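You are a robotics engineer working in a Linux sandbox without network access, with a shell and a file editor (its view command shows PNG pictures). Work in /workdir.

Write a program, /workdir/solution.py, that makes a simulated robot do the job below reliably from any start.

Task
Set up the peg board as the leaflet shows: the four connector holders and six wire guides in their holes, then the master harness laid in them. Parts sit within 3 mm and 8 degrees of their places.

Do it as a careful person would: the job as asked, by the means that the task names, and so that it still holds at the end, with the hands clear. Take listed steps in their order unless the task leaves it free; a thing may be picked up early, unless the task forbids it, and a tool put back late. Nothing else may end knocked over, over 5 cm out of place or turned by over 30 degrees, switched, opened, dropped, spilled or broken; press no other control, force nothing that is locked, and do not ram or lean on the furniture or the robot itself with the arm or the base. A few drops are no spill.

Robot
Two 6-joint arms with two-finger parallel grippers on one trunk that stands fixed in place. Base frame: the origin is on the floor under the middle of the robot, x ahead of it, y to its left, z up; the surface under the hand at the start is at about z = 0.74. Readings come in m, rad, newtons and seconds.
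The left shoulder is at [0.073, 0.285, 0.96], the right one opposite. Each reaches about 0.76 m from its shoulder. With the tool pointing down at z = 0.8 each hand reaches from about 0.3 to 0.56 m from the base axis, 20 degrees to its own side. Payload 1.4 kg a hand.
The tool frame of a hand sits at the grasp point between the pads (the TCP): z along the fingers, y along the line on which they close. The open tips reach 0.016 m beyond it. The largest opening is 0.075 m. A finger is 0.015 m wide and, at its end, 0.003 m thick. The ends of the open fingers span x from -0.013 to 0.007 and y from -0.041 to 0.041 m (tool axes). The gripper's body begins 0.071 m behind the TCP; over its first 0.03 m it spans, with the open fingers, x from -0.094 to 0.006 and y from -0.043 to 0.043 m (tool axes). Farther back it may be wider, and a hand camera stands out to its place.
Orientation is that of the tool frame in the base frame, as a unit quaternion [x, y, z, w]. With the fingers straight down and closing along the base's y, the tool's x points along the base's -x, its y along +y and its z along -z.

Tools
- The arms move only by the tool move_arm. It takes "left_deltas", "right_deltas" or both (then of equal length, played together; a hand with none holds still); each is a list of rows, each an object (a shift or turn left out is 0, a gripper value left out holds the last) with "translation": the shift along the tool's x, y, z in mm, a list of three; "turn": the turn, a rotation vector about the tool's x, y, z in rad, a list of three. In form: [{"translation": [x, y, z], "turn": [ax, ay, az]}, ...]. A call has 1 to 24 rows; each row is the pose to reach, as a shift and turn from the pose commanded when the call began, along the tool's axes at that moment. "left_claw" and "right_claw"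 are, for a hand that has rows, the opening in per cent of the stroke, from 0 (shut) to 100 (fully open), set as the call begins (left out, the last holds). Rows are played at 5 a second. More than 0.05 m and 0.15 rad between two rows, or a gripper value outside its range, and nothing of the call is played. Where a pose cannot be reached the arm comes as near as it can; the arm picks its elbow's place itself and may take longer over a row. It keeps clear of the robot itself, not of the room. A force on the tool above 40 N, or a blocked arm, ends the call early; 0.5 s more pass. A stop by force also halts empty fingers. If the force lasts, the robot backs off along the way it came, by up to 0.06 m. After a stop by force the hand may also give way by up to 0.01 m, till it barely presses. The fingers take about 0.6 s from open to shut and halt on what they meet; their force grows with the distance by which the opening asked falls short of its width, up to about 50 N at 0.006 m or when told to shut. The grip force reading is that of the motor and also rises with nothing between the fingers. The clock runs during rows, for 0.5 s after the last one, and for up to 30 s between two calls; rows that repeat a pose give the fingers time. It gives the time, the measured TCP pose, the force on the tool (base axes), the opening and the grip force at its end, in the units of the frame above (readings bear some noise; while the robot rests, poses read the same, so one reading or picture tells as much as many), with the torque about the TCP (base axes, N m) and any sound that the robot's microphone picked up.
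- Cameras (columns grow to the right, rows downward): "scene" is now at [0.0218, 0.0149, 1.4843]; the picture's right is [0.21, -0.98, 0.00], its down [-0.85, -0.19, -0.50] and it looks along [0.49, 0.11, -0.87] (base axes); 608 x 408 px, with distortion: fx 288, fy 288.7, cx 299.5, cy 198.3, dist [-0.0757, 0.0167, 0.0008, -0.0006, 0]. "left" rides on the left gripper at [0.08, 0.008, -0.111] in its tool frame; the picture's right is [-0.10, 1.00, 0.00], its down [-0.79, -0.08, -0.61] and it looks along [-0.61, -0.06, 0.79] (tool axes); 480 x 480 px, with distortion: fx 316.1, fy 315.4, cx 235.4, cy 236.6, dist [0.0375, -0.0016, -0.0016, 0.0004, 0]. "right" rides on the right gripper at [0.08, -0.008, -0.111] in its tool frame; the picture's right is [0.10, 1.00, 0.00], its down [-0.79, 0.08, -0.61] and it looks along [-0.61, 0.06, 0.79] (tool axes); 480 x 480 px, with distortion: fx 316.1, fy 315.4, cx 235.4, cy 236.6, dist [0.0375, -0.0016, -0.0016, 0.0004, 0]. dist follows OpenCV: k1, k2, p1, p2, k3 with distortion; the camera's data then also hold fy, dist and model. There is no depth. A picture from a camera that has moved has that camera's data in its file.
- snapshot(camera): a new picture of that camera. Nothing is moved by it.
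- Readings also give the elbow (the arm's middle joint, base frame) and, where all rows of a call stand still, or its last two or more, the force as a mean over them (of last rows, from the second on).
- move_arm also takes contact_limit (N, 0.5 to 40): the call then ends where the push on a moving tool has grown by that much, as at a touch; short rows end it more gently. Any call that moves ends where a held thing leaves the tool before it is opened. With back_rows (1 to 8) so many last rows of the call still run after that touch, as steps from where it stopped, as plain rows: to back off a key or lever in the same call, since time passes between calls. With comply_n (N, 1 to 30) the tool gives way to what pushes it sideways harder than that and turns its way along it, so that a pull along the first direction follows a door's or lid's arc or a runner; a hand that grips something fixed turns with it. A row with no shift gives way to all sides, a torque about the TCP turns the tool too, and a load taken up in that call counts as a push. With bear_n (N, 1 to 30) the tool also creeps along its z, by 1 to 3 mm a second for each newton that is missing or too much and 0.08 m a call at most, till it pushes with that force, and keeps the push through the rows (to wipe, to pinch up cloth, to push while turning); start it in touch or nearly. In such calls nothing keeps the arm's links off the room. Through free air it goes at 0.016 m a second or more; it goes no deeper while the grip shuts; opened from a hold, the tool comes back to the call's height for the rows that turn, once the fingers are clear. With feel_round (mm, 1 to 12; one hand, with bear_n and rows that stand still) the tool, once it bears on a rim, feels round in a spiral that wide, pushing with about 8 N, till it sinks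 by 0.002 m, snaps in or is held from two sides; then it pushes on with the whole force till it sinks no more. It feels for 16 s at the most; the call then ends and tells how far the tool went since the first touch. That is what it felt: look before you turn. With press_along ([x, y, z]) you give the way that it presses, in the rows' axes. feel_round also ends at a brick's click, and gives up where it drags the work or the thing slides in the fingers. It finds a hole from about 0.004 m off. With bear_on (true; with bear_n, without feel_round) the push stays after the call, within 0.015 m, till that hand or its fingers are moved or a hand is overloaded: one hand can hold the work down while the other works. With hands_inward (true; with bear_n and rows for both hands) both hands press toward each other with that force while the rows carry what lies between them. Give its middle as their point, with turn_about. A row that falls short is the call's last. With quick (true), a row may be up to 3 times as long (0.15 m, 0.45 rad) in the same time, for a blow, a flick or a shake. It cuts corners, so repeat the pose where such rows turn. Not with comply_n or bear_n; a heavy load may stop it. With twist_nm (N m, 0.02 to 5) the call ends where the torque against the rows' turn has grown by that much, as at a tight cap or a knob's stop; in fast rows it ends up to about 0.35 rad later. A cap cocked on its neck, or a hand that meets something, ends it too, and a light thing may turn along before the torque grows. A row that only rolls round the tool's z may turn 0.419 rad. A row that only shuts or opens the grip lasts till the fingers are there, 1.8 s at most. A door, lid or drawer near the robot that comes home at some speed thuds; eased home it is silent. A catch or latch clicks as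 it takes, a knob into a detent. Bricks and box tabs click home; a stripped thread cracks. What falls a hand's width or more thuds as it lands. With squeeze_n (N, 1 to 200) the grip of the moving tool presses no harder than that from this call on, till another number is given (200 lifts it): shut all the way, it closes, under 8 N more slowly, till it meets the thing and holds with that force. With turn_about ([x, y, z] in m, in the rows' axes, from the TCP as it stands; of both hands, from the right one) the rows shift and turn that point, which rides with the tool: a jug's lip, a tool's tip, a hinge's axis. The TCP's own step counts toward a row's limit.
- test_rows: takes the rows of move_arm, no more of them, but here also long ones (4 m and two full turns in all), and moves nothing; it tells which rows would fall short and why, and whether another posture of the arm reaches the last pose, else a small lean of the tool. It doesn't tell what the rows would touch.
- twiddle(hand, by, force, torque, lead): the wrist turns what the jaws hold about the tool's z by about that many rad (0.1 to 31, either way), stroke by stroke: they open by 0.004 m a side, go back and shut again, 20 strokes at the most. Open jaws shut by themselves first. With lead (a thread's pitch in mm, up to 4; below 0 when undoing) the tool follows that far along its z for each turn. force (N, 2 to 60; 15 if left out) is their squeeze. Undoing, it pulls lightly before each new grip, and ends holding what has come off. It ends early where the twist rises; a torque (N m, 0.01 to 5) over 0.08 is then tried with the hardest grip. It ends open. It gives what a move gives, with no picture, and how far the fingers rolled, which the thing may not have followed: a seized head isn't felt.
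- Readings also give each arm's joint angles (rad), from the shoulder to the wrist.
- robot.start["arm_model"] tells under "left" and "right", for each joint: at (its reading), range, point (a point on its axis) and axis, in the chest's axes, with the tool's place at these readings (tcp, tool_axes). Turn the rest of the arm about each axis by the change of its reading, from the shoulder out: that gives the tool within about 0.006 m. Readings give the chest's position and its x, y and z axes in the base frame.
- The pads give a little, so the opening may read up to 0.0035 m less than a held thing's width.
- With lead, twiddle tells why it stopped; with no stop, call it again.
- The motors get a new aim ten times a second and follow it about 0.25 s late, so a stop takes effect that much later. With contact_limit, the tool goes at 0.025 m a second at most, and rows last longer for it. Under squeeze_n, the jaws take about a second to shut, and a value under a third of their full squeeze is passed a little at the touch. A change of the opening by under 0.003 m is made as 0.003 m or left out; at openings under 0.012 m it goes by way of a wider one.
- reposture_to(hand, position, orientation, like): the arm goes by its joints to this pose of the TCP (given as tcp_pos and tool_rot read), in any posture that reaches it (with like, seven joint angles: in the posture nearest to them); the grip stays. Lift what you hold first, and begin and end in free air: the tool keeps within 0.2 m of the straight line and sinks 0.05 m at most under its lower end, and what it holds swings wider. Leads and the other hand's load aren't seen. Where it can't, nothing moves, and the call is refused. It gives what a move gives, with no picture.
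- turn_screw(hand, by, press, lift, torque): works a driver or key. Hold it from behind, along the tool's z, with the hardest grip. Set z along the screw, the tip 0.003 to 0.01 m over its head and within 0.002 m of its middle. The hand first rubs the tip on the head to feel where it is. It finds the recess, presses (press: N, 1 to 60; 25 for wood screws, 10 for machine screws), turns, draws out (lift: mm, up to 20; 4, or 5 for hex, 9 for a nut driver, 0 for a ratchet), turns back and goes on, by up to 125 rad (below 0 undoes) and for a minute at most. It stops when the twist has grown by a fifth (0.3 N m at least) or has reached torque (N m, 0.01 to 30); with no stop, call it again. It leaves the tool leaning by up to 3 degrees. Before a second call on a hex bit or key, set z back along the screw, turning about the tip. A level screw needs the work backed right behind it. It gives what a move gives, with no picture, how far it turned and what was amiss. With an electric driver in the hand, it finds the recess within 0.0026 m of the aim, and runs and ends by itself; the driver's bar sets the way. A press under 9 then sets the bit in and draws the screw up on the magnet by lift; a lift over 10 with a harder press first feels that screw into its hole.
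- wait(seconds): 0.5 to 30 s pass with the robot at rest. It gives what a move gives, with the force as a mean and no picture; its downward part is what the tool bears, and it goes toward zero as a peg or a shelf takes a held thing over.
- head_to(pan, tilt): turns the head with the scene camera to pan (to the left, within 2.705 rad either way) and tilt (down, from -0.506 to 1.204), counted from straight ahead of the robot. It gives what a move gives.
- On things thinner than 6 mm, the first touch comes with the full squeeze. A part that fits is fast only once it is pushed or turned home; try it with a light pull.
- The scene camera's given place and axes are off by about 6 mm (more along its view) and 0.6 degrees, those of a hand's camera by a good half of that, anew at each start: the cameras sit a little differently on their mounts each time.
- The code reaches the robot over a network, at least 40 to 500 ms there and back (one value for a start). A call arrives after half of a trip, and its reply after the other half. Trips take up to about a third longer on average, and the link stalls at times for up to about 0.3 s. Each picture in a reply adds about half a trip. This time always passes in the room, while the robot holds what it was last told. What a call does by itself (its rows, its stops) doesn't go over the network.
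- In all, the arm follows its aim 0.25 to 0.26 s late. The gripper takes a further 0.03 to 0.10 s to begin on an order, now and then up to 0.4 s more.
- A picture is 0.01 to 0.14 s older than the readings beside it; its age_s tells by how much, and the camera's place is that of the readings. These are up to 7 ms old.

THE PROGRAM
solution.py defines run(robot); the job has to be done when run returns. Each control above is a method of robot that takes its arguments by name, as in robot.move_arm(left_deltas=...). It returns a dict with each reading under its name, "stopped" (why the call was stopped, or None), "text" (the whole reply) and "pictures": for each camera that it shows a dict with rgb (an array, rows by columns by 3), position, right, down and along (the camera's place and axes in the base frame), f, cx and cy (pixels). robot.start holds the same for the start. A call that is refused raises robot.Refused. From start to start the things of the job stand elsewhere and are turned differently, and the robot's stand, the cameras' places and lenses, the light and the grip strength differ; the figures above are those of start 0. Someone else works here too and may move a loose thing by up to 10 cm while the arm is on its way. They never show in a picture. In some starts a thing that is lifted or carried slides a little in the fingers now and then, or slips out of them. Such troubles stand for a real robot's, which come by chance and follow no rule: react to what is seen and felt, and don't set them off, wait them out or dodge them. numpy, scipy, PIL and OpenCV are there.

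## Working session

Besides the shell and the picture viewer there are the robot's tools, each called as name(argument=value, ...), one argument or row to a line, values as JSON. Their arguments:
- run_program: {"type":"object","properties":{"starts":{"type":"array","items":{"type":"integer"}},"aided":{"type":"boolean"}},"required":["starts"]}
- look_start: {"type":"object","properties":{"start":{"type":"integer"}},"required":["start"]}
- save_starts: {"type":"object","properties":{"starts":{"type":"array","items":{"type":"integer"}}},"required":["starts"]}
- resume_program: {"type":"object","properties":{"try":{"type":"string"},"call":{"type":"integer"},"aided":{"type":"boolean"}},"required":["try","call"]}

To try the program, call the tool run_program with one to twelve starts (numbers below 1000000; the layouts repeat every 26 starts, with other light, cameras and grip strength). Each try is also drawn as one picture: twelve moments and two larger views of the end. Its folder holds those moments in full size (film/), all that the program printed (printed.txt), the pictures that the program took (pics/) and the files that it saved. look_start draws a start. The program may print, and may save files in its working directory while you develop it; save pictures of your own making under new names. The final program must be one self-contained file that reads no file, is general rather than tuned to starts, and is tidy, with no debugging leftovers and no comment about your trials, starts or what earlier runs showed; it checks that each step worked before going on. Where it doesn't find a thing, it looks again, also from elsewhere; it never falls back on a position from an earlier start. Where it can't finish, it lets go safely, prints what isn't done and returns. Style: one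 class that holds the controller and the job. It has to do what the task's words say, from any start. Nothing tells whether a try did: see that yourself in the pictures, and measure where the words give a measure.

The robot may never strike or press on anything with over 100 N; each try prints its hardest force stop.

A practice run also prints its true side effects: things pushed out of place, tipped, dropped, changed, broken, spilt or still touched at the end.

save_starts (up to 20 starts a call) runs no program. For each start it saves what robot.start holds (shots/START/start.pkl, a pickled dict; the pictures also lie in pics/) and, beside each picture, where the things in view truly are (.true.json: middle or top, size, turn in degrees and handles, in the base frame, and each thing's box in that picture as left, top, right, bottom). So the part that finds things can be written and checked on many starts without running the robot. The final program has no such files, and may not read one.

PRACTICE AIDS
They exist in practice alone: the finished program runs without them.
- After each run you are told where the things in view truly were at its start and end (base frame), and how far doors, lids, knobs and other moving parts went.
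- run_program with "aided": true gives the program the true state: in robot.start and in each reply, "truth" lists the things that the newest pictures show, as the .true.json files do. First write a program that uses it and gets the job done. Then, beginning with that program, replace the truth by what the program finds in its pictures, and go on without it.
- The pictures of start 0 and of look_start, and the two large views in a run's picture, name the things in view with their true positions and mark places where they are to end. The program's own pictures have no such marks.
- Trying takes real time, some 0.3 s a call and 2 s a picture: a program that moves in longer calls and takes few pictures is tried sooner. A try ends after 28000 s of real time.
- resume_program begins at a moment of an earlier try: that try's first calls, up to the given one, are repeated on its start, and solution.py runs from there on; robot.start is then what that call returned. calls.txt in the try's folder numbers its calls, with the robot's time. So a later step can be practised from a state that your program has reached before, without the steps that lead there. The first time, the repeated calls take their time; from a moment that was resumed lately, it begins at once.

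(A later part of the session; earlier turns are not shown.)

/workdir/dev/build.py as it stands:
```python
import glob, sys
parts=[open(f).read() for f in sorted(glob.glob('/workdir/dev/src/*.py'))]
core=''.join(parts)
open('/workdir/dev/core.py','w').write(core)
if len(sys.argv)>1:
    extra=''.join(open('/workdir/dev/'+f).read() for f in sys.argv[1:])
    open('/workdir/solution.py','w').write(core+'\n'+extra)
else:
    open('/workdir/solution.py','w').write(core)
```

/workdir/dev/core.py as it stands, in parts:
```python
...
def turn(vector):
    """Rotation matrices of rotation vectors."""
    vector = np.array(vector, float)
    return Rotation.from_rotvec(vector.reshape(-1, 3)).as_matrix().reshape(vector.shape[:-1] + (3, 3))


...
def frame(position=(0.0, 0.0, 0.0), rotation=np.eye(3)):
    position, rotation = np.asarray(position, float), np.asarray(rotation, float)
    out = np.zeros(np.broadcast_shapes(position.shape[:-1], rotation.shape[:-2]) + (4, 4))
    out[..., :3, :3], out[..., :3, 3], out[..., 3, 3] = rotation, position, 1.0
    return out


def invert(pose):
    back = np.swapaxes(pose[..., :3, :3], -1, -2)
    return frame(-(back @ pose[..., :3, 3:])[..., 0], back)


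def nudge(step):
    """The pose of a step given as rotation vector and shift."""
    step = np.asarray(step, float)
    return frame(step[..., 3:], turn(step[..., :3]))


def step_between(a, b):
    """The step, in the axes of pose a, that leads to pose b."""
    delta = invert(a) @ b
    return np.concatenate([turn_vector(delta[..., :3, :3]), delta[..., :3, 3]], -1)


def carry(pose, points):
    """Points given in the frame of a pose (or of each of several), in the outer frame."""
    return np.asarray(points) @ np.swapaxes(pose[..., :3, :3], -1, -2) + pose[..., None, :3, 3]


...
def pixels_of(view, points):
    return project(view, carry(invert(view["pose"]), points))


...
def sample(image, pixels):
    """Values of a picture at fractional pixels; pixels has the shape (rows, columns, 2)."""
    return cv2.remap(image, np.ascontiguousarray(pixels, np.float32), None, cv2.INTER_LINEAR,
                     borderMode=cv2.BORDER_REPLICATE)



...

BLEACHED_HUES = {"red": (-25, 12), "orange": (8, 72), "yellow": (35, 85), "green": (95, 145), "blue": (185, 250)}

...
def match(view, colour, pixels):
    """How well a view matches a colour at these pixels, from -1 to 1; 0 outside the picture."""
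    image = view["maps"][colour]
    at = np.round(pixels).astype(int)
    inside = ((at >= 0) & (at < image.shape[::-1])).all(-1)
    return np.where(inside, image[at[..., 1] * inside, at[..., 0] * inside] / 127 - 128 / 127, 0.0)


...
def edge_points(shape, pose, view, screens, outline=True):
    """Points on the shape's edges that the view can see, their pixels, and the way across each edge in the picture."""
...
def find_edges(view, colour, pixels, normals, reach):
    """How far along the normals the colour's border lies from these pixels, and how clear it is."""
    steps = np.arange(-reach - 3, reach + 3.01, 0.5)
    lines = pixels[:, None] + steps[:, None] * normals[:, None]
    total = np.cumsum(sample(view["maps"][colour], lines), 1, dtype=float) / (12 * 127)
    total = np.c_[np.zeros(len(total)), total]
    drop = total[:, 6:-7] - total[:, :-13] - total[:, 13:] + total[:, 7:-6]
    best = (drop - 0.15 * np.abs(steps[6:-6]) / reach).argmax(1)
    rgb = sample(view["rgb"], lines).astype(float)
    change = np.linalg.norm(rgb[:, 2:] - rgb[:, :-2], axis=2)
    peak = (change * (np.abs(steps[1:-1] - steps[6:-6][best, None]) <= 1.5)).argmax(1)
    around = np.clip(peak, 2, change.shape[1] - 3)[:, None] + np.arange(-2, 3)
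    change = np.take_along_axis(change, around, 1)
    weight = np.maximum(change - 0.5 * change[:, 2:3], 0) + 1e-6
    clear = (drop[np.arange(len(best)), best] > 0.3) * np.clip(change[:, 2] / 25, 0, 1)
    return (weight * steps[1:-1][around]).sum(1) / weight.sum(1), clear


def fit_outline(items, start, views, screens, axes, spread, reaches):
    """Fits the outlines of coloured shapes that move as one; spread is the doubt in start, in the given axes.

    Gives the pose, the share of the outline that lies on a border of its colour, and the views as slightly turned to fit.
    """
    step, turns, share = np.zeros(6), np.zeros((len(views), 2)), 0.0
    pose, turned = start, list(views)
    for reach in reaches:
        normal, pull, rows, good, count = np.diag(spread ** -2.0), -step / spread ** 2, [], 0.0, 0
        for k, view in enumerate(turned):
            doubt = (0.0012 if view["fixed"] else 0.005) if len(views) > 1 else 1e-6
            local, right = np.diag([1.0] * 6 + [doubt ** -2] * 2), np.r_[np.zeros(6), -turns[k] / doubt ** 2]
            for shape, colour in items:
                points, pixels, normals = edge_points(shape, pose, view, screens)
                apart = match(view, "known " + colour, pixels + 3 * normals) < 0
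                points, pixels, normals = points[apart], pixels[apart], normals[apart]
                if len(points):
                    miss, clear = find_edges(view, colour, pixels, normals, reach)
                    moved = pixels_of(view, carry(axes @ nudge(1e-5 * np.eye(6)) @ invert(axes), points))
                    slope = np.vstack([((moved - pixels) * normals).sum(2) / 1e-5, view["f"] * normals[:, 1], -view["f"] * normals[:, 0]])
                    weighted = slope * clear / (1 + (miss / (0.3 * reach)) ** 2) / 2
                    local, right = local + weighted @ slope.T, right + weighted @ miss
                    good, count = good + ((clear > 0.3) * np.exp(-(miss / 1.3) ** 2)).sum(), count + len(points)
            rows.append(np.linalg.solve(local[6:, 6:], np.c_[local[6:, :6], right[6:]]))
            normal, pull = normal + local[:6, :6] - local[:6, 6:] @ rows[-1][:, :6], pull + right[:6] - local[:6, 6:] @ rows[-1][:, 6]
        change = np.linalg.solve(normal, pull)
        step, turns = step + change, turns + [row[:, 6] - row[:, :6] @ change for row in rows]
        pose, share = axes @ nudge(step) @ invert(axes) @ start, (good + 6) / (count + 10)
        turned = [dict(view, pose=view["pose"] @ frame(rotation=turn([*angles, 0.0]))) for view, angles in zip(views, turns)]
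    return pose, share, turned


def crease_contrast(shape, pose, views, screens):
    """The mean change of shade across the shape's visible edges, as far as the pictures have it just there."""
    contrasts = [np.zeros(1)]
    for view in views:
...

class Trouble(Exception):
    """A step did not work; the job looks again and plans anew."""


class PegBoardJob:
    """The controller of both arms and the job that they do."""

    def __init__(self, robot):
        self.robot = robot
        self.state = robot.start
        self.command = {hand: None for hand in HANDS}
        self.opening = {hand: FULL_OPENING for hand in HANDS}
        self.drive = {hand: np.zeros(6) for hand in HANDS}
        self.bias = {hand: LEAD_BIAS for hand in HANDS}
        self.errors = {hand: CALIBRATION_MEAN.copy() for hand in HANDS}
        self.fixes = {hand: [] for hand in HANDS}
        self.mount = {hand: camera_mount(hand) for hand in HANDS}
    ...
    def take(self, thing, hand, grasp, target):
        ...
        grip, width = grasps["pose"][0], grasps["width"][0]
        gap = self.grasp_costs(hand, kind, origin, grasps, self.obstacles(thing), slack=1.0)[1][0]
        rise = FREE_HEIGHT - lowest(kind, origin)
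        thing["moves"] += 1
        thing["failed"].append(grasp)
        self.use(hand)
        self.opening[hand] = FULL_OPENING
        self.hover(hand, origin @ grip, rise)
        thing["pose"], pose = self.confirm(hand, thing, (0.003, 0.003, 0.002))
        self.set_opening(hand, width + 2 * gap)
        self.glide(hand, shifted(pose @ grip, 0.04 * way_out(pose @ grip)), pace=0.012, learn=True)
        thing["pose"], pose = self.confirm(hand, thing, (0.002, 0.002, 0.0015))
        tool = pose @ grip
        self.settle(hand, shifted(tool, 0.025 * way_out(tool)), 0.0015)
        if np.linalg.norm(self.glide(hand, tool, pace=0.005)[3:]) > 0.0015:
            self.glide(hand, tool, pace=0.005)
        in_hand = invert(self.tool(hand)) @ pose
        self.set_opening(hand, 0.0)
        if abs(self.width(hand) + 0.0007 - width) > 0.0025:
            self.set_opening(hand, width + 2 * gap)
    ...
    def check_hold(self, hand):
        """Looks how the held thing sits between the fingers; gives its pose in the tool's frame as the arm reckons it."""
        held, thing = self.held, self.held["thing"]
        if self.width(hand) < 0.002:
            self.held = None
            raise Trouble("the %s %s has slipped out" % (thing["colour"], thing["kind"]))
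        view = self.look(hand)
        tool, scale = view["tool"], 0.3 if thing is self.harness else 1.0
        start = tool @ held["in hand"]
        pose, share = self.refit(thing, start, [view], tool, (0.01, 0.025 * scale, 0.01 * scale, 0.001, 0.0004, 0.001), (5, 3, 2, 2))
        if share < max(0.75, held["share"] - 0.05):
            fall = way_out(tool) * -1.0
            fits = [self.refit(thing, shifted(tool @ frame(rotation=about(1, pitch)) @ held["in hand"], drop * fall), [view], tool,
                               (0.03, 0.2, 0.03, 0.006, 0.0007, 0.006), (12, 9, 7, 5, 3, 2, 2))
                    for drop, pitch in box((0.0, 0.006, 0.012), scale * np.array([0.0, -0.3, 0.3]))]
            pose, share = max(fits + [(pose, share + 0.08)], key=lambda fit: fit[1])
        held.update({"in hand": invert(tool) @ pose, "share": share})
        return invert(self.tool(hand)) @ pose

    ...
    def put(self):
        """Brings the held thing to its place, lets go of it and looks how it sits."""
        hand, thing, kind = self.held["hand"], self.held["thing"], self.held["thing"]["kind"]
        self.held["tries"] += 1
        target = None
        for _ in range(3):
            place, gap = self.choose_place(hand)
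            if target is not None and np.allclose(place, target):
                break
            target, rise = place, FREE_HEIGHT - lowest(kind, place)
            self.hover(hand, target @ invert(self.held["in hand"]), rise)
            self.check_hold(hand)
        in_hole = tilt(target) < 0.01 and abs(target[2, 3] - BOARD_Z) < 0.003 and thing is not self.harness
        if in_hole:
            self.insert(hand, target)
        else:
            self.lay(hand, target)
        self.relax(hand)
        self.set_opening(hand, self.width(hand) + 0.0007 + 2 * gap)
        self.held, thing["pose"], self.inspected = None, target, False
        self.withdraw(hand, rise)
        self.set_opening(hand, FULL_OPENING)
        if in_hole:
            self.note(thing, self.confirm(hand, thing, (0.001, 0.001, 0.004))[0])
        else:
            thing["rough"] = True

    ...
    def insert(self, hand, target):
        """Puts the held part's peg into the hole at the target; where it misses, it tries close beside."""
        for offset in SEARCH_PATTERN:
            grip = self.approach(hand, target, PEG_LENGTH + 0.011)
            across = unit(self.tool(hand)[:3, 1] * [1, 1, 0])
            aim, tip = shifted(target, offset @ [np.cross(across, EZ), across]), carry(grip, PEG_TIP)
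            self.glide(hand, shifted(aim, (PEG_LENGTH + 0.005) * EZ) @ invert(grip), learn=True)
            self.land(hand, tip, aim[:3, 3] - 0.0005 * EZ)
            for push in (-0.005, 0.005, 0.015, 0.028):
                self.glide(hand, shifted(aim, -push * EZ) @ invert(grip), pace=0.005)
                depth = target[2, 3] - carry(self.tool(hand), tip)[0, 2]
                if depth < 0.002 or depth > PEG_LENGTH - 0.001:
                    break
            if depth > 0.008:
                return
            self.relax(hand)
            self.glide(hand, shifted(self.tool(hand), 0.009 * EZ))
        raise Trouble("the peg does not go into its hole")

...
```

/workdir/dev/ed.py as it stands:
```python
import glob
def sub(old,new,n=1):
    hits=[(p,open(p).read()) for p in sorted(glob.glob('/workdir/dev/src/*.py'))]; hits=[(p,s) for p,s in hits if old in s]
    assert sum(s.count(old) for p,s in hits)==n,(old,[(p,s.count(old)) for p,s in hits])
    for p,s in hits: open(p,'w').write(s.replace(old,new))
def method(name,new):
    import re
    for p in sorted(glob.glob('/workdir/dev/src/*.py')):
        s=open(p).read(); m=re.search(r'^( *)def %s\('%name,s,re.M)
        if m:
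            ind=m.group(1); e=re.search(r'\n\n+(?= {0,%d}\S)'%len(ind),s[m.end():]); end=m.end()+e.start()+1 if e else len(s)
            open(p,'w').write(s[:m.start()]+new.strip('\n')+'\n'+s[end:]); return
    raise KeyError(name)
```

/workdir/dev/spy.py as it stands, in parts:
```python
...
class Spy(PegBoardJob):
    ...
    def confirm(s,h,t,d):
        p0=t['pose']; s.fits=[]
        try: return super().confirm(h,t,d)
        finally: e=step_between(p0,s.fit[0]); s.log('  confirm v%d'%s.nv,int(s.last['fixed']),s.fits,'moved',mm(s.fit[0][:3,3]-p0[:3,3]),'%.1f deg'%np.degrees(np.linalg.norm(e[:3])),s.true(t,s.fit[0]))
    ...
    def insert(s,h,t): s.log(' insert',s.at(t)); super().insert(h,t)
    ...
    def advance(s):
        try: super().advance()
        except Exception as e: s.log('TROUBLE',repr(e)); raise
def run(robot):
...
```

```bash
cd /workdir/dev; cat ../runs/017_start0/log.txt | cut -c1-190 | head -190
```

```text
[28 50] calibrated left 8 tips True
[51 95] calibrated right 9 tips True
[51 95] STOCK
[98 174] survey 10 spots, views 21 - 41 cpu 9
[98 174]  identify blue0 [29.9, -426.2] share 0.88 lead 0.30 (41,-416,-5 t90 y-128) TRUE err [0.1, 1.0, -0.0] tilt 90/90 yaw -128/-85
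[98 174]  identify red1 [-34.5, -420.2] share 0.86 lead 0.29 (-25,-414,-1 t90 y-71) TRUE err [0.6, 0.6, 0.0] tilt 90/90 yaw -71/69
[98 174]  identify yellow2 [177.4, -301.4] share 0.83 lead 0.30 (180,-309,-8 t46 y-64) TRUE err [-0.1, 0.2, 0.8] tilt 46/46 yaw -64/-64
[98 174]  identify green3 [-158.4, -181.9] share 0.57 lead 0.14 (-159,-181,-9 t49 y-165) TRUE err [0.2, 0.6, 0.4] tilt 49/48 yaw -165/-165
[98 174]  identify green3 [-93.2, -163.0] share 0.00 lead 0.00 False 
[98 174]  identify orange4 [25.4, -200.2] share 0.85 lead 0.83 (32,-210,-10 t63 y90) TRUE err [-0.3, -0.2, 0.1] tilt 63/62 yaw 90/-90
[98 174]  identify orange5 [-91.5, -416.0] share 0.91 lead 1.24 (-88,-415,-7 t0 y80) TRUE err [1.1, 0.4, -0.1] tilt 0/0 yaw 80/-100
[98 174]  identify orange6 [161.0, -86.8] share 0.90 lead 1.02 (166,-85,-7 t0 y-145) TRUE err [0.3, 0.3, 0.2] tilt 0/0 yaw -145/35
[98 174]  identify orange7 [230.1, -255.0] share 0.87 lead 0.93 (237,-254,-6 t0 y-51) TRUE err [-0.3, 0.5, 0.5] tilt 0/0 yaw -51/-51
[98 174]  identify orange8 [235.2, -311.2] share 0.86 lead 1.10 (242,-309,-6 t0 y128) TRUE err [0.1, 0.5, 0.7] tilt 0/0 yaw 128/-52
[98 174]  identify orange9 [171.2, -204.0] share 0.88 lead 1.22 (175,-202,-7 t0 y97) TRUE err [-0.2, 0.0, 0.4] tilt 0/0 yaw 97/-83
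[108 204] survey 2 spots, views 42 - 45 cpu 19
[108 204]  identify green3 [-158.4, -181.9] share 0.64 lead 0.13 (-159,-181,-9 t48 y-165) TRUE err [0.2, 0.6, 0.3] tilt 48/48 yaw -165/-165
[108 204] stock done; missing [] True True
[108 204] TAKE green3 (-159,-181,-9 t48 y-165) right g112 w34 lean 12>12 to (68,-68,12 t48 y135) cpu 32
[112 225]   confirm v46 1 [0.71] moved [0.1, 0.1, 0.0] 0.4 deg TRUE err [0.3, 0.7, 0.3] tilt 48/48 yaw -165/-165
[115 228]   confirm v47 1 [0.71] moved [0.1, 0.2, -0.4] 0.3 deg TRUE err [0.4, 0.9, -0.0] tilt 48/48 yaw -165/-165
[118 233]   grip w33.3 glides [[1.0, 1.2, -0.1], [0.4, 0.3, -0.0], [0.4, -0.4, 0.8]]
[120 236]   hold v48 1 w33.3 0.58 0.62 chg [-0.6, -0.0, -0.2] [-0.0, 0.8, 0.1] TRUE err [-0.1, 0.8, 0.5] tilt 47/48 yaw -165/-165
[123 241]   hold v49 1 w33.3 0.61 0.63 chg [-0.4, 0.2, 0.1] [0.3, 0.8, -0.0] TRUE err [0.3, 0.1, -0.3] tilt 47/49 yaw 136/136
[123 241]  lay (68,-68,12 t48 y135)
[125 243]   hold v50 1 w33.3 0.61 0.61 chg [-0.2, 0.0, 0.1] [0.1, 0.4, 0.0] TRUE err [-0.0, -0.4, -0.3] tilt 48/50 yaw 135/135
[129 249]   pushed [[1.1, -1.2, -0.2], [-0.4, -0.6, -0.3], [-0.6, -0.3, -0.6], [0.6, 0.7, 3.1]] [-0.2, 0.0, 2.4]
[139 266] survey 1 spots, views 51 - 53 cpu 34
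[139 266]  identify green3 [64.7, -64.9] share 0.79 lead 0.31 (68,-67,12 t48 y135) TRUE err [-0.1, -0.3, 0.2] tilt 48/48 yaw 135/135
[139 266]  note green3 (68,-67,12 t48 y135) seat None TRUE err [-0.1, -0.3, 0.2] tilt 48/48 yaw 135/135
[139 266] TAKE green3 (68,-67,12 t48 y135) right g486 w34 lean 26>22 to (-100,-150,0 t0 y90) cpu 34
[142 270]   confirm v54 1 [0.56] moved [1.9, -1.8, -5.0] 2.4 deg TRUE err [2.2, -2.1, -4.7] tilt 46/48 yaw 135/135
[145 274]   confirm v55 1 [0.7] moved [0.9, -1.1, -0.2] 1.6 deg TRUE err [3.0, -3.1, -5.1] tilt 48/48 yaw 135/135
[149 280]   grip w33.6 glides [[-1.9, 1.4, 1.3], [1.6, -1.3, 0.5], [-0.4, 0.4, -0.0], [-1.3, -0.1, -0.3]]
[151 283]   hold v56 1 w33.6 0.81 False chg [-0.5, 0.7, -2.1] [-0.2, 0.1, 0.1] TRUE err [3.3, -2.5, -4.1] tilt 48/48 yaw 134/134
[154 287]   hold v57 1 w33.6 0.7 0.86 chg [2.0, -0.8, -4.9] [-0.7, 0.0, -0.5] TRUE err [0.0, 0.0, 0.3] tilt 1/1 yaw 91/90
[154 287]  insert (-100,-150,0 t0 y90)
[156 289]   hold v58 1 w33.6 0.89 False chg [0.2, -0.1, -0.3] [-0.1, -0.3, 0.2] TRUE err [0.2, 0.2, -0.0] tilt 1/0 yaw 90/90
[160 294]   land 2 steps [-0.8, 0.0, -2.6]
[162 297]   pushed [[0.6, -0.5, -0.2], [0.2, 0.2, 4.8]] [-1.5, -3.0, 9.4]
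[167 304]   confirm v59 1 [0.74] moved [0.8, -0.2, -5.4] 0.1 deg TRUE err [0.8, -0.2, -5.4] tilt 0/0 yaw 90/90
[167 304]  note green3 (-99,-150,-5 t0 y90) seat None TRUE err [0.8, -0.2, -5.4] tilt 0/0 yaw 90/90
[167 304] TAKE green3 (-99,-150,-5 t0 y90) right g384 w34 lean 0>0 to (-100,-150,0 t0 y90) cpu 36
[171 312]   confirm v60 1 [0.76] moved [-0.6, 1.5, 2.1] 0.1 deg TRUE err [0.2, 1.3, -3.3] tilt 0/0 yaw 90/90
[174 316]   confirm v61 1 [0.78] moved [0.0, -0.7, 1.7] 0.1 deg TRUE err [0.2, 0.6, -1.6] tilt 0/0 yaw 90/90
[177 321]   grip w33.3 glides [[-0.5, -0.4, -0.3], [-0.4, -0.4, 0.4], [0.4, -0.2, 0.5], [1.0, 0.6, 0.4]]
[179 324]   hold v62 1 w33.3 0.85 False chg [0.1, 0.0, -1.2] [-0.1, -0.9, -0.2] TRUE err [0.3, 0.0, -0.2] tilt 1/0 yaw 90/90
[182 327]   hold v63 1 w33.3 0.87 False chg [0.2, -0.0, -0.4] [-0.1, 0.1, -0.1] TRUE err [0.4, 0.6, -0.0] tilt 0/1 yaw 90/90
[182 327]  insert (-100,-150,0 t0 y90)
[184 329]   hold v64 1 w33.3 0.81 0.81 chg [0.1, -0.0, -0.1] [0.1, -0.1, -0.0] TRUE err [-0.3, -0.2, -0.1] tilt 0/1 yaw 90/90
[190 336]   land 4 steps [-0.1, 0.3, -2.0]
[192 339]   pushed [[0.0, 0.4, 0.9], [0.1, 0.3, 5.1]] [-0.9, -0.2, 7.6]
[197 346]   confirm v65 1 [0.81] moved [-0.2, 0.2, -0.1] 0.0 deg TRUE err [-0.2, 0.2, -0.1] tilt 0/0 yaw 90/90
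[197 346]  note green3 (-100,-150,-0 t0 y90) seat 3 TRUE err [-0.2, 0.2, -0.1] tilt 0/0 yaw 90/90
[197 346] TAKE blue0 (41,-416,-5 t90 y-128) right g78 w34 lean 22>19 to (-68,82,12 t48 y45) cpu 46
[201 363]   confirm v66 0 [0.93] moved [-0.6, -0.0, 1.0] 0.2 deg TRUE err [-0.5, 1.0, 0.9] tilt 90/90 yaw -81/-85
[204 367]   confirm v67 0 [0.93] moved [-0.1, -0.8, 0.3] 0.4 deg TRUE err [-0.6, 0.2, 1.1] tilt 90/90 yaw -176/-85
[207 372]   grip w33.6 glides [[-3.2, -1.5, -0.7], [0.2, 1.7, 0.3], [0.0, -0.4, 0.3], [0.3, -0.5, -0.0]]
[209 376]   hold v68 0 w33.6 0.93 False chg [-0.2, -0.1, -1.0] [0.1, 0.3, 0.0] TRUE err [-0.0, -0.1, 1.1] tilt 90/90 yaw 138/148
[213 383]   hold v69 1 w33.6 0.92 False chg [0.1, 0.1, -0.1] [0.1, -0.1, 0.0] TRUE err [-0.6, -0.3, -0.2] tilt 49/49 yaw 45/46
[213 383]  lay (-68,82,12 t48 y45)
[215 385]   hold v70 1 w33.6 0.92 False chg [0.1, 0.0, -0.1] [0.0, -0.1, 0.0] TRUE err [-0.1, -0.2, 0.3] tilt 49/49 yaw 45/45
[221 393]   pushed [[-1.0, -0.4, -0.6], [1.2, 0.3, 1.3], [0.1, -0.9, -1.0], [0.9, 0.5, 3.4]] [-0.5, -0.6, 4.1]
[231 411] survey 1 spots, views 71 - 73 cpu 47
[231 411]  identify blue0 [-64.7, 85.3] share 0.78 lead 0.38 (-65,82,12 t49 y44) TRUE err [-0.1, 0.6, 0.3] tilt 49/48 yaw 44/45
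[231 411]  note blue0 (-65,82,12 t49 y44) seat None TRUE err [-0.1, 0.6, 0.3] tilt 49/48 yaw 44/45
[231 411] TAKE blue0 (-65,82,12 t49 y44) left g294 w34 lean 26>22 to (0,150,0 t0 y-90) cpu 47
[237 427]   confirm v74 1 [0.89] moved [-0.3, -0.0, -0.5] 0.8 deg TRUE err [-0.4, 0.5, -0.2] tilt 48/48 yaw 45/45
[240 430]   confirm v75 1 [0.89] moved [0.0, -0.1, 0.4] 0.9 deg TRUE err [-0.4, 0.4, 0.2] tilt 49/48 yaw 45/45
[243 435]   grip w33.6 glides [[-0.2, -0.3, 1.1], [0.2, 0.2, 0.1], [0.0, -0.5, -0.7], [-1.2, -0.3, 0.1]]
[245 438]   hold v76 1 w33.6 0.92 False chg [0.9, -0.2, -0.4] [0.1, 0.3, -0.0] TRUE err [-0.7, 0.0, 0.4] tilt 49/48 yaw 44/45
[249 448]   hold v77 1 w33.6 0.93 False chg [-0.1, 0.0, 0.1] [0.1, 0.0, -0.0] TRUE err [-0.3, 0.2, 0.3] tilt 0/1 yaw -90/-90
[249 448]  insert (0,150,0 t0 y-90)
[251 450]   hold v78 1 w33.6 0.94 False chg [-0.0, -0.0, -0.0] [0.1, 0.0, 0.0] TRUE err [0.2, 0.5, 0.0] tilt 1/1 yaw -90/-90
[257 457]   land 4 steps [0.1, 0.3, -3.7]
[259 459]   pushed [[0.1, 0.4, 0.1], [0.5, -0.1, 4.8]] [0.0, 2.1, 6.3]
[264 466]   confirm v79 1 [0.82] moved [0.6, 0.1, -2.2] 0.2 deg TRUE err [0.6, 0.1, -2.2] tilt 0/0 yaw -90/-90
[264 466]  note blue0 (1,150,-2 t0 y-90) seat 0 TRUE err [0.6, 0.1, -2.2] tilt 0/0 yaw -90/-90
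[264 466] TAKE red1 (-25,-414,-1 t90 y-71) right g750 w34 lean 23>28 to (-81,81,13 t40 y-45) cpu 52
[268 479]   confirm v80 0 [0.92] moved [-0.8, -0.7, 1.1] 0.2 deg TRUE err [-0.2, -0.1, 1.2] tilt 90/90 yaw -33/69
[271 482]   confirm v81 0 [0.95] moved [0.5, 0.3, 0.3] 0.1 deg TRUE err [0.2, 0.2, 1.4] tilt 90/90 yaw -36/69
[275 489]   grip w33.3 glides [[1.4, -1.8, -0.8], [0.9, -1.5, 1.1], [0.4, -0.7, -0.3], [0.7, 0.3, -0.1]]
[277 492]   hold v82 0 w33.3 0.92 False chg [-0.0, -0.0, 0.2] [0.1, -0.1, 0.1] TRUE err [-0.1, 0.2, 1.4] tilt 90/90 yaw -44/-54
[281 502]   hold v83 1 w33.3 0.9 False chg [0.2, -0.0, -0.2] [-0.1, -0.1, 0.1] TRUE err [0.5, 0.2, 0.4] tilt 40/40 yaw -44/-44
[281 502]  lay (-81,81,13 t40 y-45)
[283 504]   hold v84 1 w33.3 0.79 0.81 chg [-0.1, 0.0, 0.1] [-0.1, -0.1, 0.0] TRUE err [0.5, 0.1, 0.4] tilt 40/40 yaw -44/-44
[290 513]   pushed [[0.3, 0.3, 2.1], [0.3, 0.3, 1.3], [0.1, -0.1, -1.5], [-0.2, 0.1, 3.1]] [1.1, -0.2, 5.4]
[300 531] survey 1 spots, views 85 - 87 cpu 53
[300 531]  identify red1 [-85.5, 85.7] share 0.94 lead 0.30 (-82,82,13 t40 y-45) TRUE err [-0.3, -0.0, 0.1] tilt 40/40 yaw -45/-45
[300 531]  note red1 (-82,82,13 t40 y-45) seat None TRUE err [-0.3, -0.0, 0.1] tilt 40/40 yaw -45/-45
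[300 531] TAKE red1 (-82,82,13 t40 y-45) right g1350 w34 lean 18>22 to (0,-150,0 t0 y90) cpu 54
[304 539]   confirm v88 1 [0.86] moved [1.8, -1.0, -2.5] 1.2 deg TRUE err [1.5, -0.9, -2.5] tilt 42/40 yaw -45/-45
[307 542]   confirm v89 1 [0.81] moved [-0.1, -1.0, 0.5] 1.6 deg TRUE err [1.5, -1.7, -2.1] tilt 43/40 yaw -45/-45
[311 549]   grip w33.3 glides [[0.2, 0.7, 1.1], [1.5, 0.2, -1.4], [0.4, 0.7, 0.6], [-0.2, -0.8, 0.5]]
[313 552]   hold v90 1 w33.3 0.69 0.86 chg [1.0, -0.1, -3.6] [-1.4, 2.4, 0.0] TRUE err [0.7, -0.3, -0.4] tilt 41/41 yaw -45/-46
[317 559]   hold v91 1 w33.3 0.91 False chg [0.0, -0.0, -0.0] [-0.0, 0.2, 0.1] TRUE err [-0.1, 0.5, 0.1] tilt 0/1 yaw 90/90
[317 559]  insert (0,-150,0 t0 y90)
[319 561]   hold v92 1 w33.3 0.93 False chg [-0.0, 0.0, 0.1] [-0.0, -0.4, -0.0] TRUE err [-0.1, -0.1, 0.4] tilt 1/1 yaw 90/90
[322 564]   land 1 steps [0.0, -0.0, -2.4]
[324 567]   pushed [[0.3, 0.1, -0.3], [0.4, 0.2, 4.3]] [-0.7, 1.1, 4.8]
[329 575]   confirm v93 1 [0.82] moved [0.3, -0.0, -1.4] 0.8 deg TRUE err [0.4, -0.0, -1.4] tilt 0/0 yaw 91/91
[329 575]  note red1 (0,-150,-1 t0 y91) seat 1 TRUE err [0.4, -0.0, -1.4] tilt 0/0 yaw 91/91
[329 575] TAKE yellow2 (180,-309,-8 t46 y-64) right g2096 w36 lean 14>14 to (-68,82,12 t46 y-45) cpu 56
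[332 581]   confirm v94 0 [0.77] moved [-0.2, 0.5, 0.9] 0.3 deg TRUE err [-0.3, 0.7, 1.6] tilt 46/46 yaw -64/-64
[335 584]   confirm v95 0 [0.78] moved [-0.2, -1.1, -0.2] 0.6 deg TRUE err [-0.5, -0.3, 1.3] tilt 47/46 yaw -64/-64
[339 590]   grip w35.4 glides [[-1.0, -0.6, -0.6], [-0.7, -0.5, 0.9], [-1.6, -0.1, -0.6], [-2.5, -0.1, -1.6]]
[341 594]   hold v96 0 w35.4 0.78 False chg [-0.2, -0.0, 0.5] [0.0, -0.4, -0.0] TRUE err [0.1, -0.2, 2.2] tilt 47/46 yaw -64/-64
[344 599]   hold v97 1 w35.4 0.85 False chg [-0.1, -0.0, 0.3] [-0.1, -0.3, 0.1] TRUE err [-1.0, -0.1, 0.8] tilt 47/46 yaw -45/-45
[344 599]  lay (-68,82,12 t46 y-45)
[346 600]   hold v98 1 w35.4 0.86 False chg [-0.1, 0.1, 0.1] [0.1, 0.3, -0.2] TRUE err [-0.8, -0.4, 0.5] tilt 47/47 yaw -45/-45
[353 610]   pushed [[-0.5, 1.4, 0.3], [-1.7, 0.8, -1.1], [0.8, 2.0, 2.2], [0.4, 0.9, 3.7]] [0.6, 0.7, 6.0]
[363 626] survey 1 spots, views 99 - 101 cpu 57
[363 626]  identify yellow2 [-65.6, 87.2] share 0.72 lead 0.23 (-66,83,13 t46 y-45) TRUE err [0.1, 0.4, 0.4] tilt 46/46 yaw -45/-45
[363 626]  note yellow2 (-66,83,13 t46 y-45) seat None TRUE err [0.1, 0.4, 0.4] tilt 46/46 yaw -45/-45
[363 626] TAKE yellow2 (-66,83,13 t46 y-45) left g2108 w36 lean 31>15 to (100,50,0 t0 y180) cpu 58
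[368 640]   confirm v102 1 [0.79] moved [-0.0, 0.1, 0.1] 0.6 deg TRUE err [0.2, 0.4, 0.6] tilt 46/46 yaw -46/-45
[371 643]   confirm v103 1 [0.75] moved [-0.1, 0.1, -0.0] 0.4 deg TRUE err [0.0, 0.5, 0.6] tilt 46/46 yaw -46/-45
[376 651]   grip w35.4 glides [[1.5, 0.0, 0.6], [-1.0, 0.2, 0.1], [-1.5, -0.9, -1.4], [-1.3, -0.9, -0.4]]
[378 654]   hold v104 1 w35.4 0.76 False chg [-0.3, -0.2, -0.4] [0.2, 0.0, -0.0] TRUE err [-0.7, 0.5, -0.1] tilt 46/46 yaw -46/-46
[382 661]   hold v105 1 w35.4 0.86 False chg [-0.4, -0.1, 0.3] [0.1, 0.8, 0.1] TRUE err [-0.5, 0.4, 0.2] tilt 1/1 yaw 180/179
[382 661]  insert (100,50,0 t0 y180)
[384 663]   hold v106 1 w35.4 0.8 0.8 chg [-0.3, -0.0, 0.2] [-0.0, 0.2, 0.1] TRUE err [-0.5, -0.1, -0.9] tilt 1/1 yaw 180/179
[391 671]   land 5 steps [1.8, -1.1, -0.4]
[392 672]   pushed [[1.3, -1.1, 8.1]] [0.5, -0.4, 5.8]
[396 676]   hold v107 1 w35.4 0.81 0.82 chg [-0.1, -0.0, -0.0] [0.0, 0.0, 0.0] TRUE err [0.3, -0.6, 0.0] tilt 0/1 yaw -180/180
[401 682]   land 3 steps [-1.0, 0.6, -2.4]
[402 683]   pushed [[-0.6, 1.3, -4.3]] [-1.2, 0.6, 0.9]
[407 690]   confirm v108 1 [0.81] moved [-0.2, 0.0, 0.3] 0.3 deg TRUE err [-0.2, 0.0, 0.3] tilt 0/0 yaw 180/180
[407 690]  note yellow2 (100,50,0 t0 y180) seat 2 TRUE err [-0.2, 0.0, 0.3] tilt 0/0 yaw 180/180
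[407 690] TAKE orange5 (-88,-415,-7 t0 y80) right g192 w28 lean 0>0 to (0,0,0 t0 y90) cpu 60
[413 705]   confirm v109 0 [0.89] moved [-0.0, -1.1, 1.1] 0.3 deg TRUE err [1.1, -0.7, 1.1] tilt 0/0 yaw 80/-100
[416 708]   confirm v110 0 [0.9] moved [-0.4, -0.4, -0.1] 0.1 deg TRUE err [0.7, -1.1, 1.0] tilt 0/0 yaw 80/-100
[420 714]   grip w27.3 glides [[1.6, 0.8, 0.5], [1.4, -0.1, 0.9], [0.4, 0.4, -0.5], [0.4, -0.5, 0.7]]
[422 718]   hold v111 0 w27.3 0.87 False chg [-0.2, -0.0, 0.2] [-0.3, 0.4, 0.1] TRUE err [0.7, 0.5, 0.6] tilt 1/0 yaw 80/-100
[425 722]   hold v112 1 w27.3 0.9 False chg [-0.1, -0.0, 0.1] [0.0, -0.2, 0.0] TRUE err [0.6, 0.5, -0.0] tilt 0/1 yaw 90/-90
[425 722]  insert (0,0,0 t0 y90)
[427 724]   hold v113 1 w27.3 0.89 False chg [-0.0, 0.0, 0.1] [-0.0, 0.0, 0.0] TRUE err [0.5, -0.4, 0.1] tilt 0/1 yaw 90/-90
[435 733]   land 6 steps [1.3, 1.7, 0.6]
[436 735]   pushed [[1.4, 1.7, 8.8]] [2.3, 3.4, 7.9]
[440 738]   hold v114 1 w27.3 0.89 False chg [-0.0, 0.0, 0.1] [-0.0, 0.0, 0.0] TRUE err [0.1, 0.0, -0.2] tilt 0/0 yaw 90/-90
[443 742]   land 1 steps [1.7, 2.5, 0.2]
[444 743]   pushed [[2.1, 2.0, 8.4]] [3.0, 3.7, 9.1]
[448 747]   hold v115 1 w27.3 0.89 False chg [-0.0, 0.0, 0.0] [0.0, -0.0, -0.0] TRUE err [-0.4, 0.1, 0.1] tilt 0/1 yaw 90/-90
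[452 751]   land 2 steps [-0.8, 0.8, -4.6]
[454 754]   pushed [[0.1, 0.8, -1.0], [0.3, 1.0, 4.6]] [0.1, 1.6, 5.8]
[459 761]   confirm v116 1 [0.87] moved [0.2, -0.0, -0.3] 0.5 deg TRUE err [0.2, -0.0, -0.3] tilt 0/0 yaw 90/-90
[459 761]  note orange5 (0,-0,-0 t0 y90) seat 5 TRUE err [0.2, -0.0, -0.3] tilt 0/0 yaw 90/-90
[459 761] TAKE orange9 (175,-202,-7 t0 y97) right g286 w28 lean 7>8 to (0,-100,0 t0 y90) cpu 62
[462 766]   confirm v117 1 [0.91] moved [-0.1, 0.1, 0.4] 0.0 deg TRUE err [-0.3, 0.1, 0.8] tilt 0/0 yaw 97/-83
[465 769]   confirm v118 1 [0.89] moved [-0.1, 0.1, -0.2] 0.0 deg TRUE err [-0.3, 0.3, 0.5] tilt 0/0 yaw 97/-83
[469 776]   grip w27.3 glides [[-1.7, -2.0, -3.9], [-0.8, 0.3, 0.4], [-1.6, -0.4, -3.4], [-1.2, 0.1, -2.1]]
[471 779]   hold v119 1 w27.3 0.79 False chg [0.3, 0.0, -0.3] [0.4, -0.1, -0.2] TRUE err [0.2, 0.7, 0.1] tilt 0/1 yaw 97/-84
[474 783]   hold v120 1 w27.3 0.81 False chg [0.1, 0.1, -0.1] [0.4, 0.1, -0.2] TRUE err [0.4, 0.2, 0.2] tilt 0/1 yaw 90/-91
[474 783]  insert (0,-100,0 t0 y90)
[476 785]   hold v121 1 w27.3 0.82 False chg [-0.1, 0.1, -0.2] [0.3, 0.4, 0.1] TRUE err [0.5, 0.1, 0.0] tilt 1/0 yaw 90/-91
[481 791]   land 3 steps [-0.1, -0.5, -3.9]
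[483 793]   pushed [[0.1, 0.1, -0.2], [0.5, -0.2, 4.7]] [-0.1, 0.8, 7.1]
[488 800]   confirm v122 1 [0.84] moved [0.3, 0.3, 0.1] 0.0 deg TRUE err [0.2, 0.3, 0.1] tilt 0/0 yaw 90/-90
[488 800]  note orange9 (0,-100,0 t0 y90) seat 6 TRUE err [0.2, 0.3, 0.1] tilt 0/0 yaw 90/-90
[488 800] TAKE orange7 (237,-254,-6 t0 y-51) right g662 w28 lean 37>38 to (0,100,0 t0 y90) cpu 63
[492 808]   confirm v123 0 [0.9] moved [-0.4, 1.0, 0.7] 0.4 deg TRUE err [-0.7, 1.5, 1.2] tilt 0/0 yaw -51/-51
[495 812]   confirm v124 0 [0.89] moved [-0.3, -0.6, -0.6] 0.0 deg TRUE err [-1.0, 0.9, 0.6] tilt 0/0 yaw -51/-51
[499 818]   grip w27.3 glides [[0.2, 0.0, 0.4], [0.4, 1.0, 0.6], [1.9, 0.8, 1.5], [2.3, 0.8, 2.2]]
[501 821]   hold v125 0 w27.3 0.85 False chg [-0.7, -0.0, -0.4] [0.7, -0.0, -0.6] TRUE err [0.3, 0.4, 1.4] tilt 1/2 yaw -51/-52
[505 829]   hold v126 1 w27.3 0.85 False chg [-0.1, 0.1, -0.1] [0.1, 0.6, 0.1] TRUE err [-0.0, -0.5, 0.2] tilt 1/0 yaw 90/90
[505 829]  insert (0,100,0 t0 y90)
[507 831]   hold v127 1 w27.3 0.8 0.8 chg [-0.1, 0.0, 0.1] [-0.0, 0.1, -0.0] TRUE err [-0.3, -0.7, 1.1] tilt 0/0 yaw 90/90
[514 839]   land 5 steps [-1.7, -0.8, -1.0]
[516 842]   pushed [[-0.5, -0.2, 0.5], [-0.7, 0.3, 5.2]] [0.2, -0.7, 5.4]
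[521 849]   confirm v128 1 [0.86] moved [0.2, 0.1, 0.3] 0.1 deg TRUE err [0.2, 0.1, 0.3] tilt 0/0 yaw 90/89
[521 849]  note orange7 (0,100,0 t0 y90) seat 4 TRUE err [0.2, 0.1, 0.3] tilt 0/0 yaw 90/89
[521 849] TAKE orange6 (166,-85,-7 t0 y-145) right g2882 w16 lean 7>8 to (-100,-100,0 t0 y90) cpu 64
[524 854]   confirm v129 1 [0.92] moved [0.1, 0.0, 0.6] 0.0 deg TRUE err [0.4, 0.3, 0.7] tilt 0/0 yaw -145/35
[527 857]   confirm v130 1 [0.87] moved [0.1, -0.1, 0.1] 0.0 deg TRUE err [0.5, 0.2, 0.9] tilt 0/0 yaw -145/35
[531 864]   grip w15.0 glides [[-1.3, 0.5, -0.6], [0.3, 0.1, 0.3], [0.7, -0.4, 1.4], [-0.5, -0.9, -0.6]]
[533 867]   hold v131 1 w15.0 0.54 0.54 chg [-0.6, 0.0, -0.4] [0.0, 0.1, 0.1] TRUE err [-0.2, -0.5, 1.4] tilt 1/1 yaw -145/34
[537 874]   hold v132 1 w15.0 0.84 False chg [-0.1, 0.0, 0.3] [0.2, -0.1, 0.0] TRUE err [-0.2, 0.2, 0.5] tilt 1/1 yaw 90/-90
[537 874]  insert (-100,-100,0 t0 y90)
[539 876]   hold v133 1 w15.0 0.85 False chg [-0.1, 0.0, 0.2] [0.0, -0.0, -0.0] TRUE err [-0.4, -0.2, 0.9] tilt 0/0 yaw 90/-90
[542 880]   land 1 steps [-0.2, -1.0, -3.2]
[544 883]   pushed [[-0.3, -0.4, 0.4], [-0.0, -0.4, 5.2]] [-1.0, -0.8, 5.1]
[549 890]   confirm v134 1 [0.91] moved [0.0, -0.2, -0.1] 0.0 deg TRUE err [0.0, -0.2, -0.1] tilt 0/0 yaw 90/-90
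[549 890]  note orange6 (-100,-100,-0 t0 y90) seat 7 TRUE err [0.0, -0.2, -0.1] tilt 0/0 yaw 90/-90
[549 890] TAKE orange4 (32,-210,-10 t63 y90) right g76 w28 lean 14>15 to (75,-61,8 t90 y-90) cpu 67
[552 897]   confirm v135 1 [0.91] moved [0.2, -0.4, 0.6] 0.2 deg TRUE err [-0.2, -0.6, 0.7] tilt 63/62 yaw 90/-90
[555 900]   confirm v136 1 [0.89] moved [-0.0, -0.0, -0.0] 1.1 deg TRUE err [-0.3, -0.6, 0.7] tilt 63/62 yaw 93/-90
[560 908]   grip w27.3 glides [[-1.7, -0.0, -0.0], [-0.2, -0.6, 0.2], [1.2, -1.4, 0.6], [-0.4, -0.4, 0.8]]
[562 911]   hold v137 1 w27.3 0.75 0.77 chg [-0.2, 0.1, 0.2] [-0.0, -0.3, -0.1] TRUE err [-0.6, -0.8, 1.3] tilt 62/63 yaw 93/-89
[566 919]   hold v138 1 w27.3 0.77 0.78 chg [-0.1, -0.0, 0.3] [-0.0, -0.2, -0.1] TRUE err [0.6, 0.4, 1.2] tilt 90/90 yaw -69/-3
[566 919]  lay (75,-61,8 t90 y-90)
```

```bash
cd /workdir/dev; export OMP_NUM_THREADS=1 OPENBLAS_NUM_THREADS=1; cp -r src src_old3; cat > /tmp/e1.py <<'EOF'
import sys; sys.path.insert(0,'/workdir/dev')
from ed import *
sub('''    rgb = sample(view["rgb"], lines).astype(float)
    change =''','''    rgb = sample(view["rgb"], lines).astype(float)
    rgb -= (0.5 if colour == "black" else 0.85) * rgb.mean(2, keepdims=True)
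    change =''')
sub('np.clip(change[:, 2] / 25, 0, 1)','np.clip(change[:, 2] / 12, 0, 1)')
sub('return (weight * steps[1:-1][around]).sum(1) / weight.sum(1), clear','return (weight * steps[1:-1][around]).sum(1) / weight.sum(1) - COLOUR_BLEED, clear')
sub('''BLEACHED_HUES = {''','''COLOUR_BLEED = 0.12
BLEACHED_HUES = {''')
method('fit_outline','''
def fit_outline(items, start, views, screens, axes, spread, reaches):
    """Fits the outlines of coloured shapes that move as one; spread is the doubt in start, in the given axes.

    Each view may be slightly turned, and may show the shapes slightly swollen. Gives the pose, the share of
    the outline that lies on a border of its colour, and the views as turned to fit.
    """
    step, flaws, share = np.zeros(6), np.zeros((len(views), 3)), 0.0
    pose, turned = start, list(views)
    for reach in reaches:
        normal, pull, rows, good, count = np.diag(spread ** -2.0), -step / spread ** 2, [], 0.0, 0
        for view, flaw in zip(turned, flaws):
            doubt = np.r_[[(0.0012 if view["fixed"] else 0.005) if len(views) > 1 else 1e-6] * 2, 0.25]
            local, right = np.diag(np.r_[np.ones(6), doubt ** -2]), np.r_[np.zeros(6), -flaw / doubt ** 2]
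            for shape, colour in items:
                points, pixels, normals = edge_points(shape, pose, view, screens)
                apart = match(view, "known " + colour, pixels + 3 * normals) < 0
                points, pixels, normals = points[apart], pixels[apart], normals[apart]
                if len(points):
                    miss, clear = find_edges(view, colour, pixels + flaw[2] * normals, normals, reach)
                    moved = pixels_of(view, carry(axes @ nudge(1e-5 * np.eye(6)) @ invert(axes), points))
                    slope = np.vstack([((moved - pixels) * normals).sum(2) / 1e-5, view["f"] * normals[:, 1],
                                       -view["f"] * normals[:, 0], np.ones(len(points))])
                    weighted = slope * clear / (1 + (miss / (0.3 * reach)) ** 2) / 2
                    local, right = local + weighted @ slope.T, right + weighted @ miss
                    good, count = good + ((clear > 0.3) * np.exp(-(miss / 1.3) ** 2)).sum(), count + len(points)
            rows.append(np.linalg.solve(local[6:, 6:], np.c_[local[6:, :6], right[6:]]))
            normal += local[:6, :6] - local[:6, 6:] @ rows[-1][:, :6]
            pull += right[:6] - local[:6, 6:] @ rows[-1][:, 6]
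        change = np.linalg.solve(normal, pull)
        step, flaws = step + change, flaws + [row[:, 6] - row[:, :6] @ change for row in rows]
        pose, share = axes @ nudge(step) @ invert(axes) @ start, (good + 6) / (count + 10)
        turned = [dict(view, pose=view["pose"] @ frame(rotation=turn(flaw * [1, 1, 0]))) for view, flaw in zip(views, flaws)]
    return pose, share, turned
''')
sub('''            pose, share = max(fits + [(pose, share + 0.08)], key=lambda fit: fit[1])
''','''            gains = [fit[1] - share - 0.5 * np.linalg.norm(step_between(start, fit[0])[:3]) for fit in fits]
            if max(gains) > 0.07:
                pose, share = fits[np.argmax(gains)]
''')
sub('self.confirm(hand, thing, (0.003, 0.003, 0.002))','self.confirm(hand, thing, (0.003, 0.003, 0.001))')
sub('self.confirm(hand, thing, (0.002, 0.002, 0.0015))','self.confirm(hand, thing, (0.002, 0.002, 0.001))')
sub('self.confirm(hand, thing, (0.001, 0.001, 0.004))','self.confirm(hand, thing, (0.001, 0.001, 0.0015))')
sub('''                if depth < 0.002 or depth > PEG_LENGTH - 0.001:''','''                if depth < (0.002 if push < 0.01 else 0.006) or depth > PEG_LENGTH - 0.001:''')
sub('''
class Trouble(Exception):
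    """A step did not work; the job looks again and plans anew."""

''','')
sub('"""The controller of both arms and the job that they do."""','''"""The controller of both arms and the job that they do.

    A step that does not work raises RuntimeError; the job then looks again and plans anew.
    """''')
import glob
for p in glob.glob('/workdir/dev/src/*.py'):
    s=open(p).read().replace('Trouble','RuntimeError'); open(p,'w').write(s)
sub('''except (RuntimeError, self.robot.Refused) as trouble:
                print("Setback''','''except (RuntimeError, ValueError, self.robot.Refused) as trouble:
                print("Setback''')
EOF
python3 /tmp/e1.py; sed -i "s/except Exception as e: s.log('TROUBLE',repr(e)); raise/except Exception as e: s.log('TROUBLE',repr(e) if type(e) is RuntimeError else traceback.format_exc()); raise/" spy.py; python3 build.py spy.py; python3 bench.py; cat t26.py t27.py
```

```text
blue    n  45 depth mean 0.02 sd 0.86 p95 1.4 max 3.4 | share med 0.93 p5 0.81 min 0.62
red     n  32 depth mean 0.30 sd 0.79 p95 1.8 max 2.6 | share med 0.92 p5 0.83 min 0.76
yellow  n  27 depth mean 0.06 sd 1.14 p95 2.6 max 3.3 | share med 0.87 p5 0.74 min 0.74
green   n  48 depth mean 0.48 sd 1.39 p95 2.6 max 5.3 | share med 0.81 p5 0.66 min 0.57
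orange  n 135 depth mean -0.09 sd 0.89 p95 1.7 max 3.0 | share med 0.91 p5 0.79 min 0.42
held    n  69 depth mean 0.14 sd 0.91 p95 1.7 max 3.3 | share med 0.89 p5 0.73 min 0.57
all     n 287 depth mean 0.08 sd 1.03 p95 1.9 max 5.3 | share med 0.91 p5 0.74 min 0.42
from t23 import *
ims=[]
for run in ['014_start2','016_start9','016_start3','016_start7','014_start0','014_start4','016_start10','016_start11']:
    v=view(run,2); v['maps']=colour_maps(v['rgb'],v['white']); j=job(v['board']); j.find_stand(v); j.find_leaflet(v); j.find_harness(v); j.mark_known(v)
    bc=j.board[:3,3]; tb=np.array([round((bc[0]+0.02)/0.05)*0.05-0.02,round((bc[1]-0.025)/0.05)*0.05+0.025,0.761]); W=j.board@frame(-tb)
    sp=[(c,p) for c in COLOURS for p in j.spots(v,c)]
    print(run,len(sp),[c for c,p in sp])
    for t in v['truth']:
        if 'guide' in t['name'] or 'holder' in t['name']:
            p=carry(W,[t['centre']])[0]; d=min(np.linalg.norm((p-q)[:2]) for c,q in sp)
            if d>0.02:
                px=pixels_of(v,[p])[0]; print('  missed',t['name'],t['centre'],t['tilt'],px,d)
                cr=lambda im:cv2.resize(cv2.getRectSubPix(im,(61,61),tuple(map(float,px))),None,fx=6,fy=6,interpolation=cv2.INTER_NEAREST)
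                ims+=[cr(v['rgb']),cr((255*(v['rgb']/255.)**0.5).astype(np.uint8)),cr(v['maps']['green'])]
                print(v['white']); print(v['rgb'][int(px[1])-4:int(px[1])+5:2,int(px[0])-4:int(px[0])+5:2].reshape(5,-1))
montage(ims,3)
from t23 import *
for run in sys.argv[1:]:
    j,sc,vs,W,truth=load(run); j.refine_stand(vs); print(run)
    for part in j.parts:
        for sp in j.leads(part['colour'],[sc]+vs):
            t=time.time(); pose,share,lead=j.identify(part,sp,vs)
            if pose is None: print(part['colour'],'none',sp); continue
            ok=j.apart(part,pose); part['pose']=pose; print(' %-6s share %.2f lead %.2f'%(part['colour'],share,lead),ok,compare(part,W,truth),'t %.1f'%(time.time()-t))
            break
    print(' leftovers',{c:len(j.leads(c,[sc]+vs)) for c in COLOURS})
```

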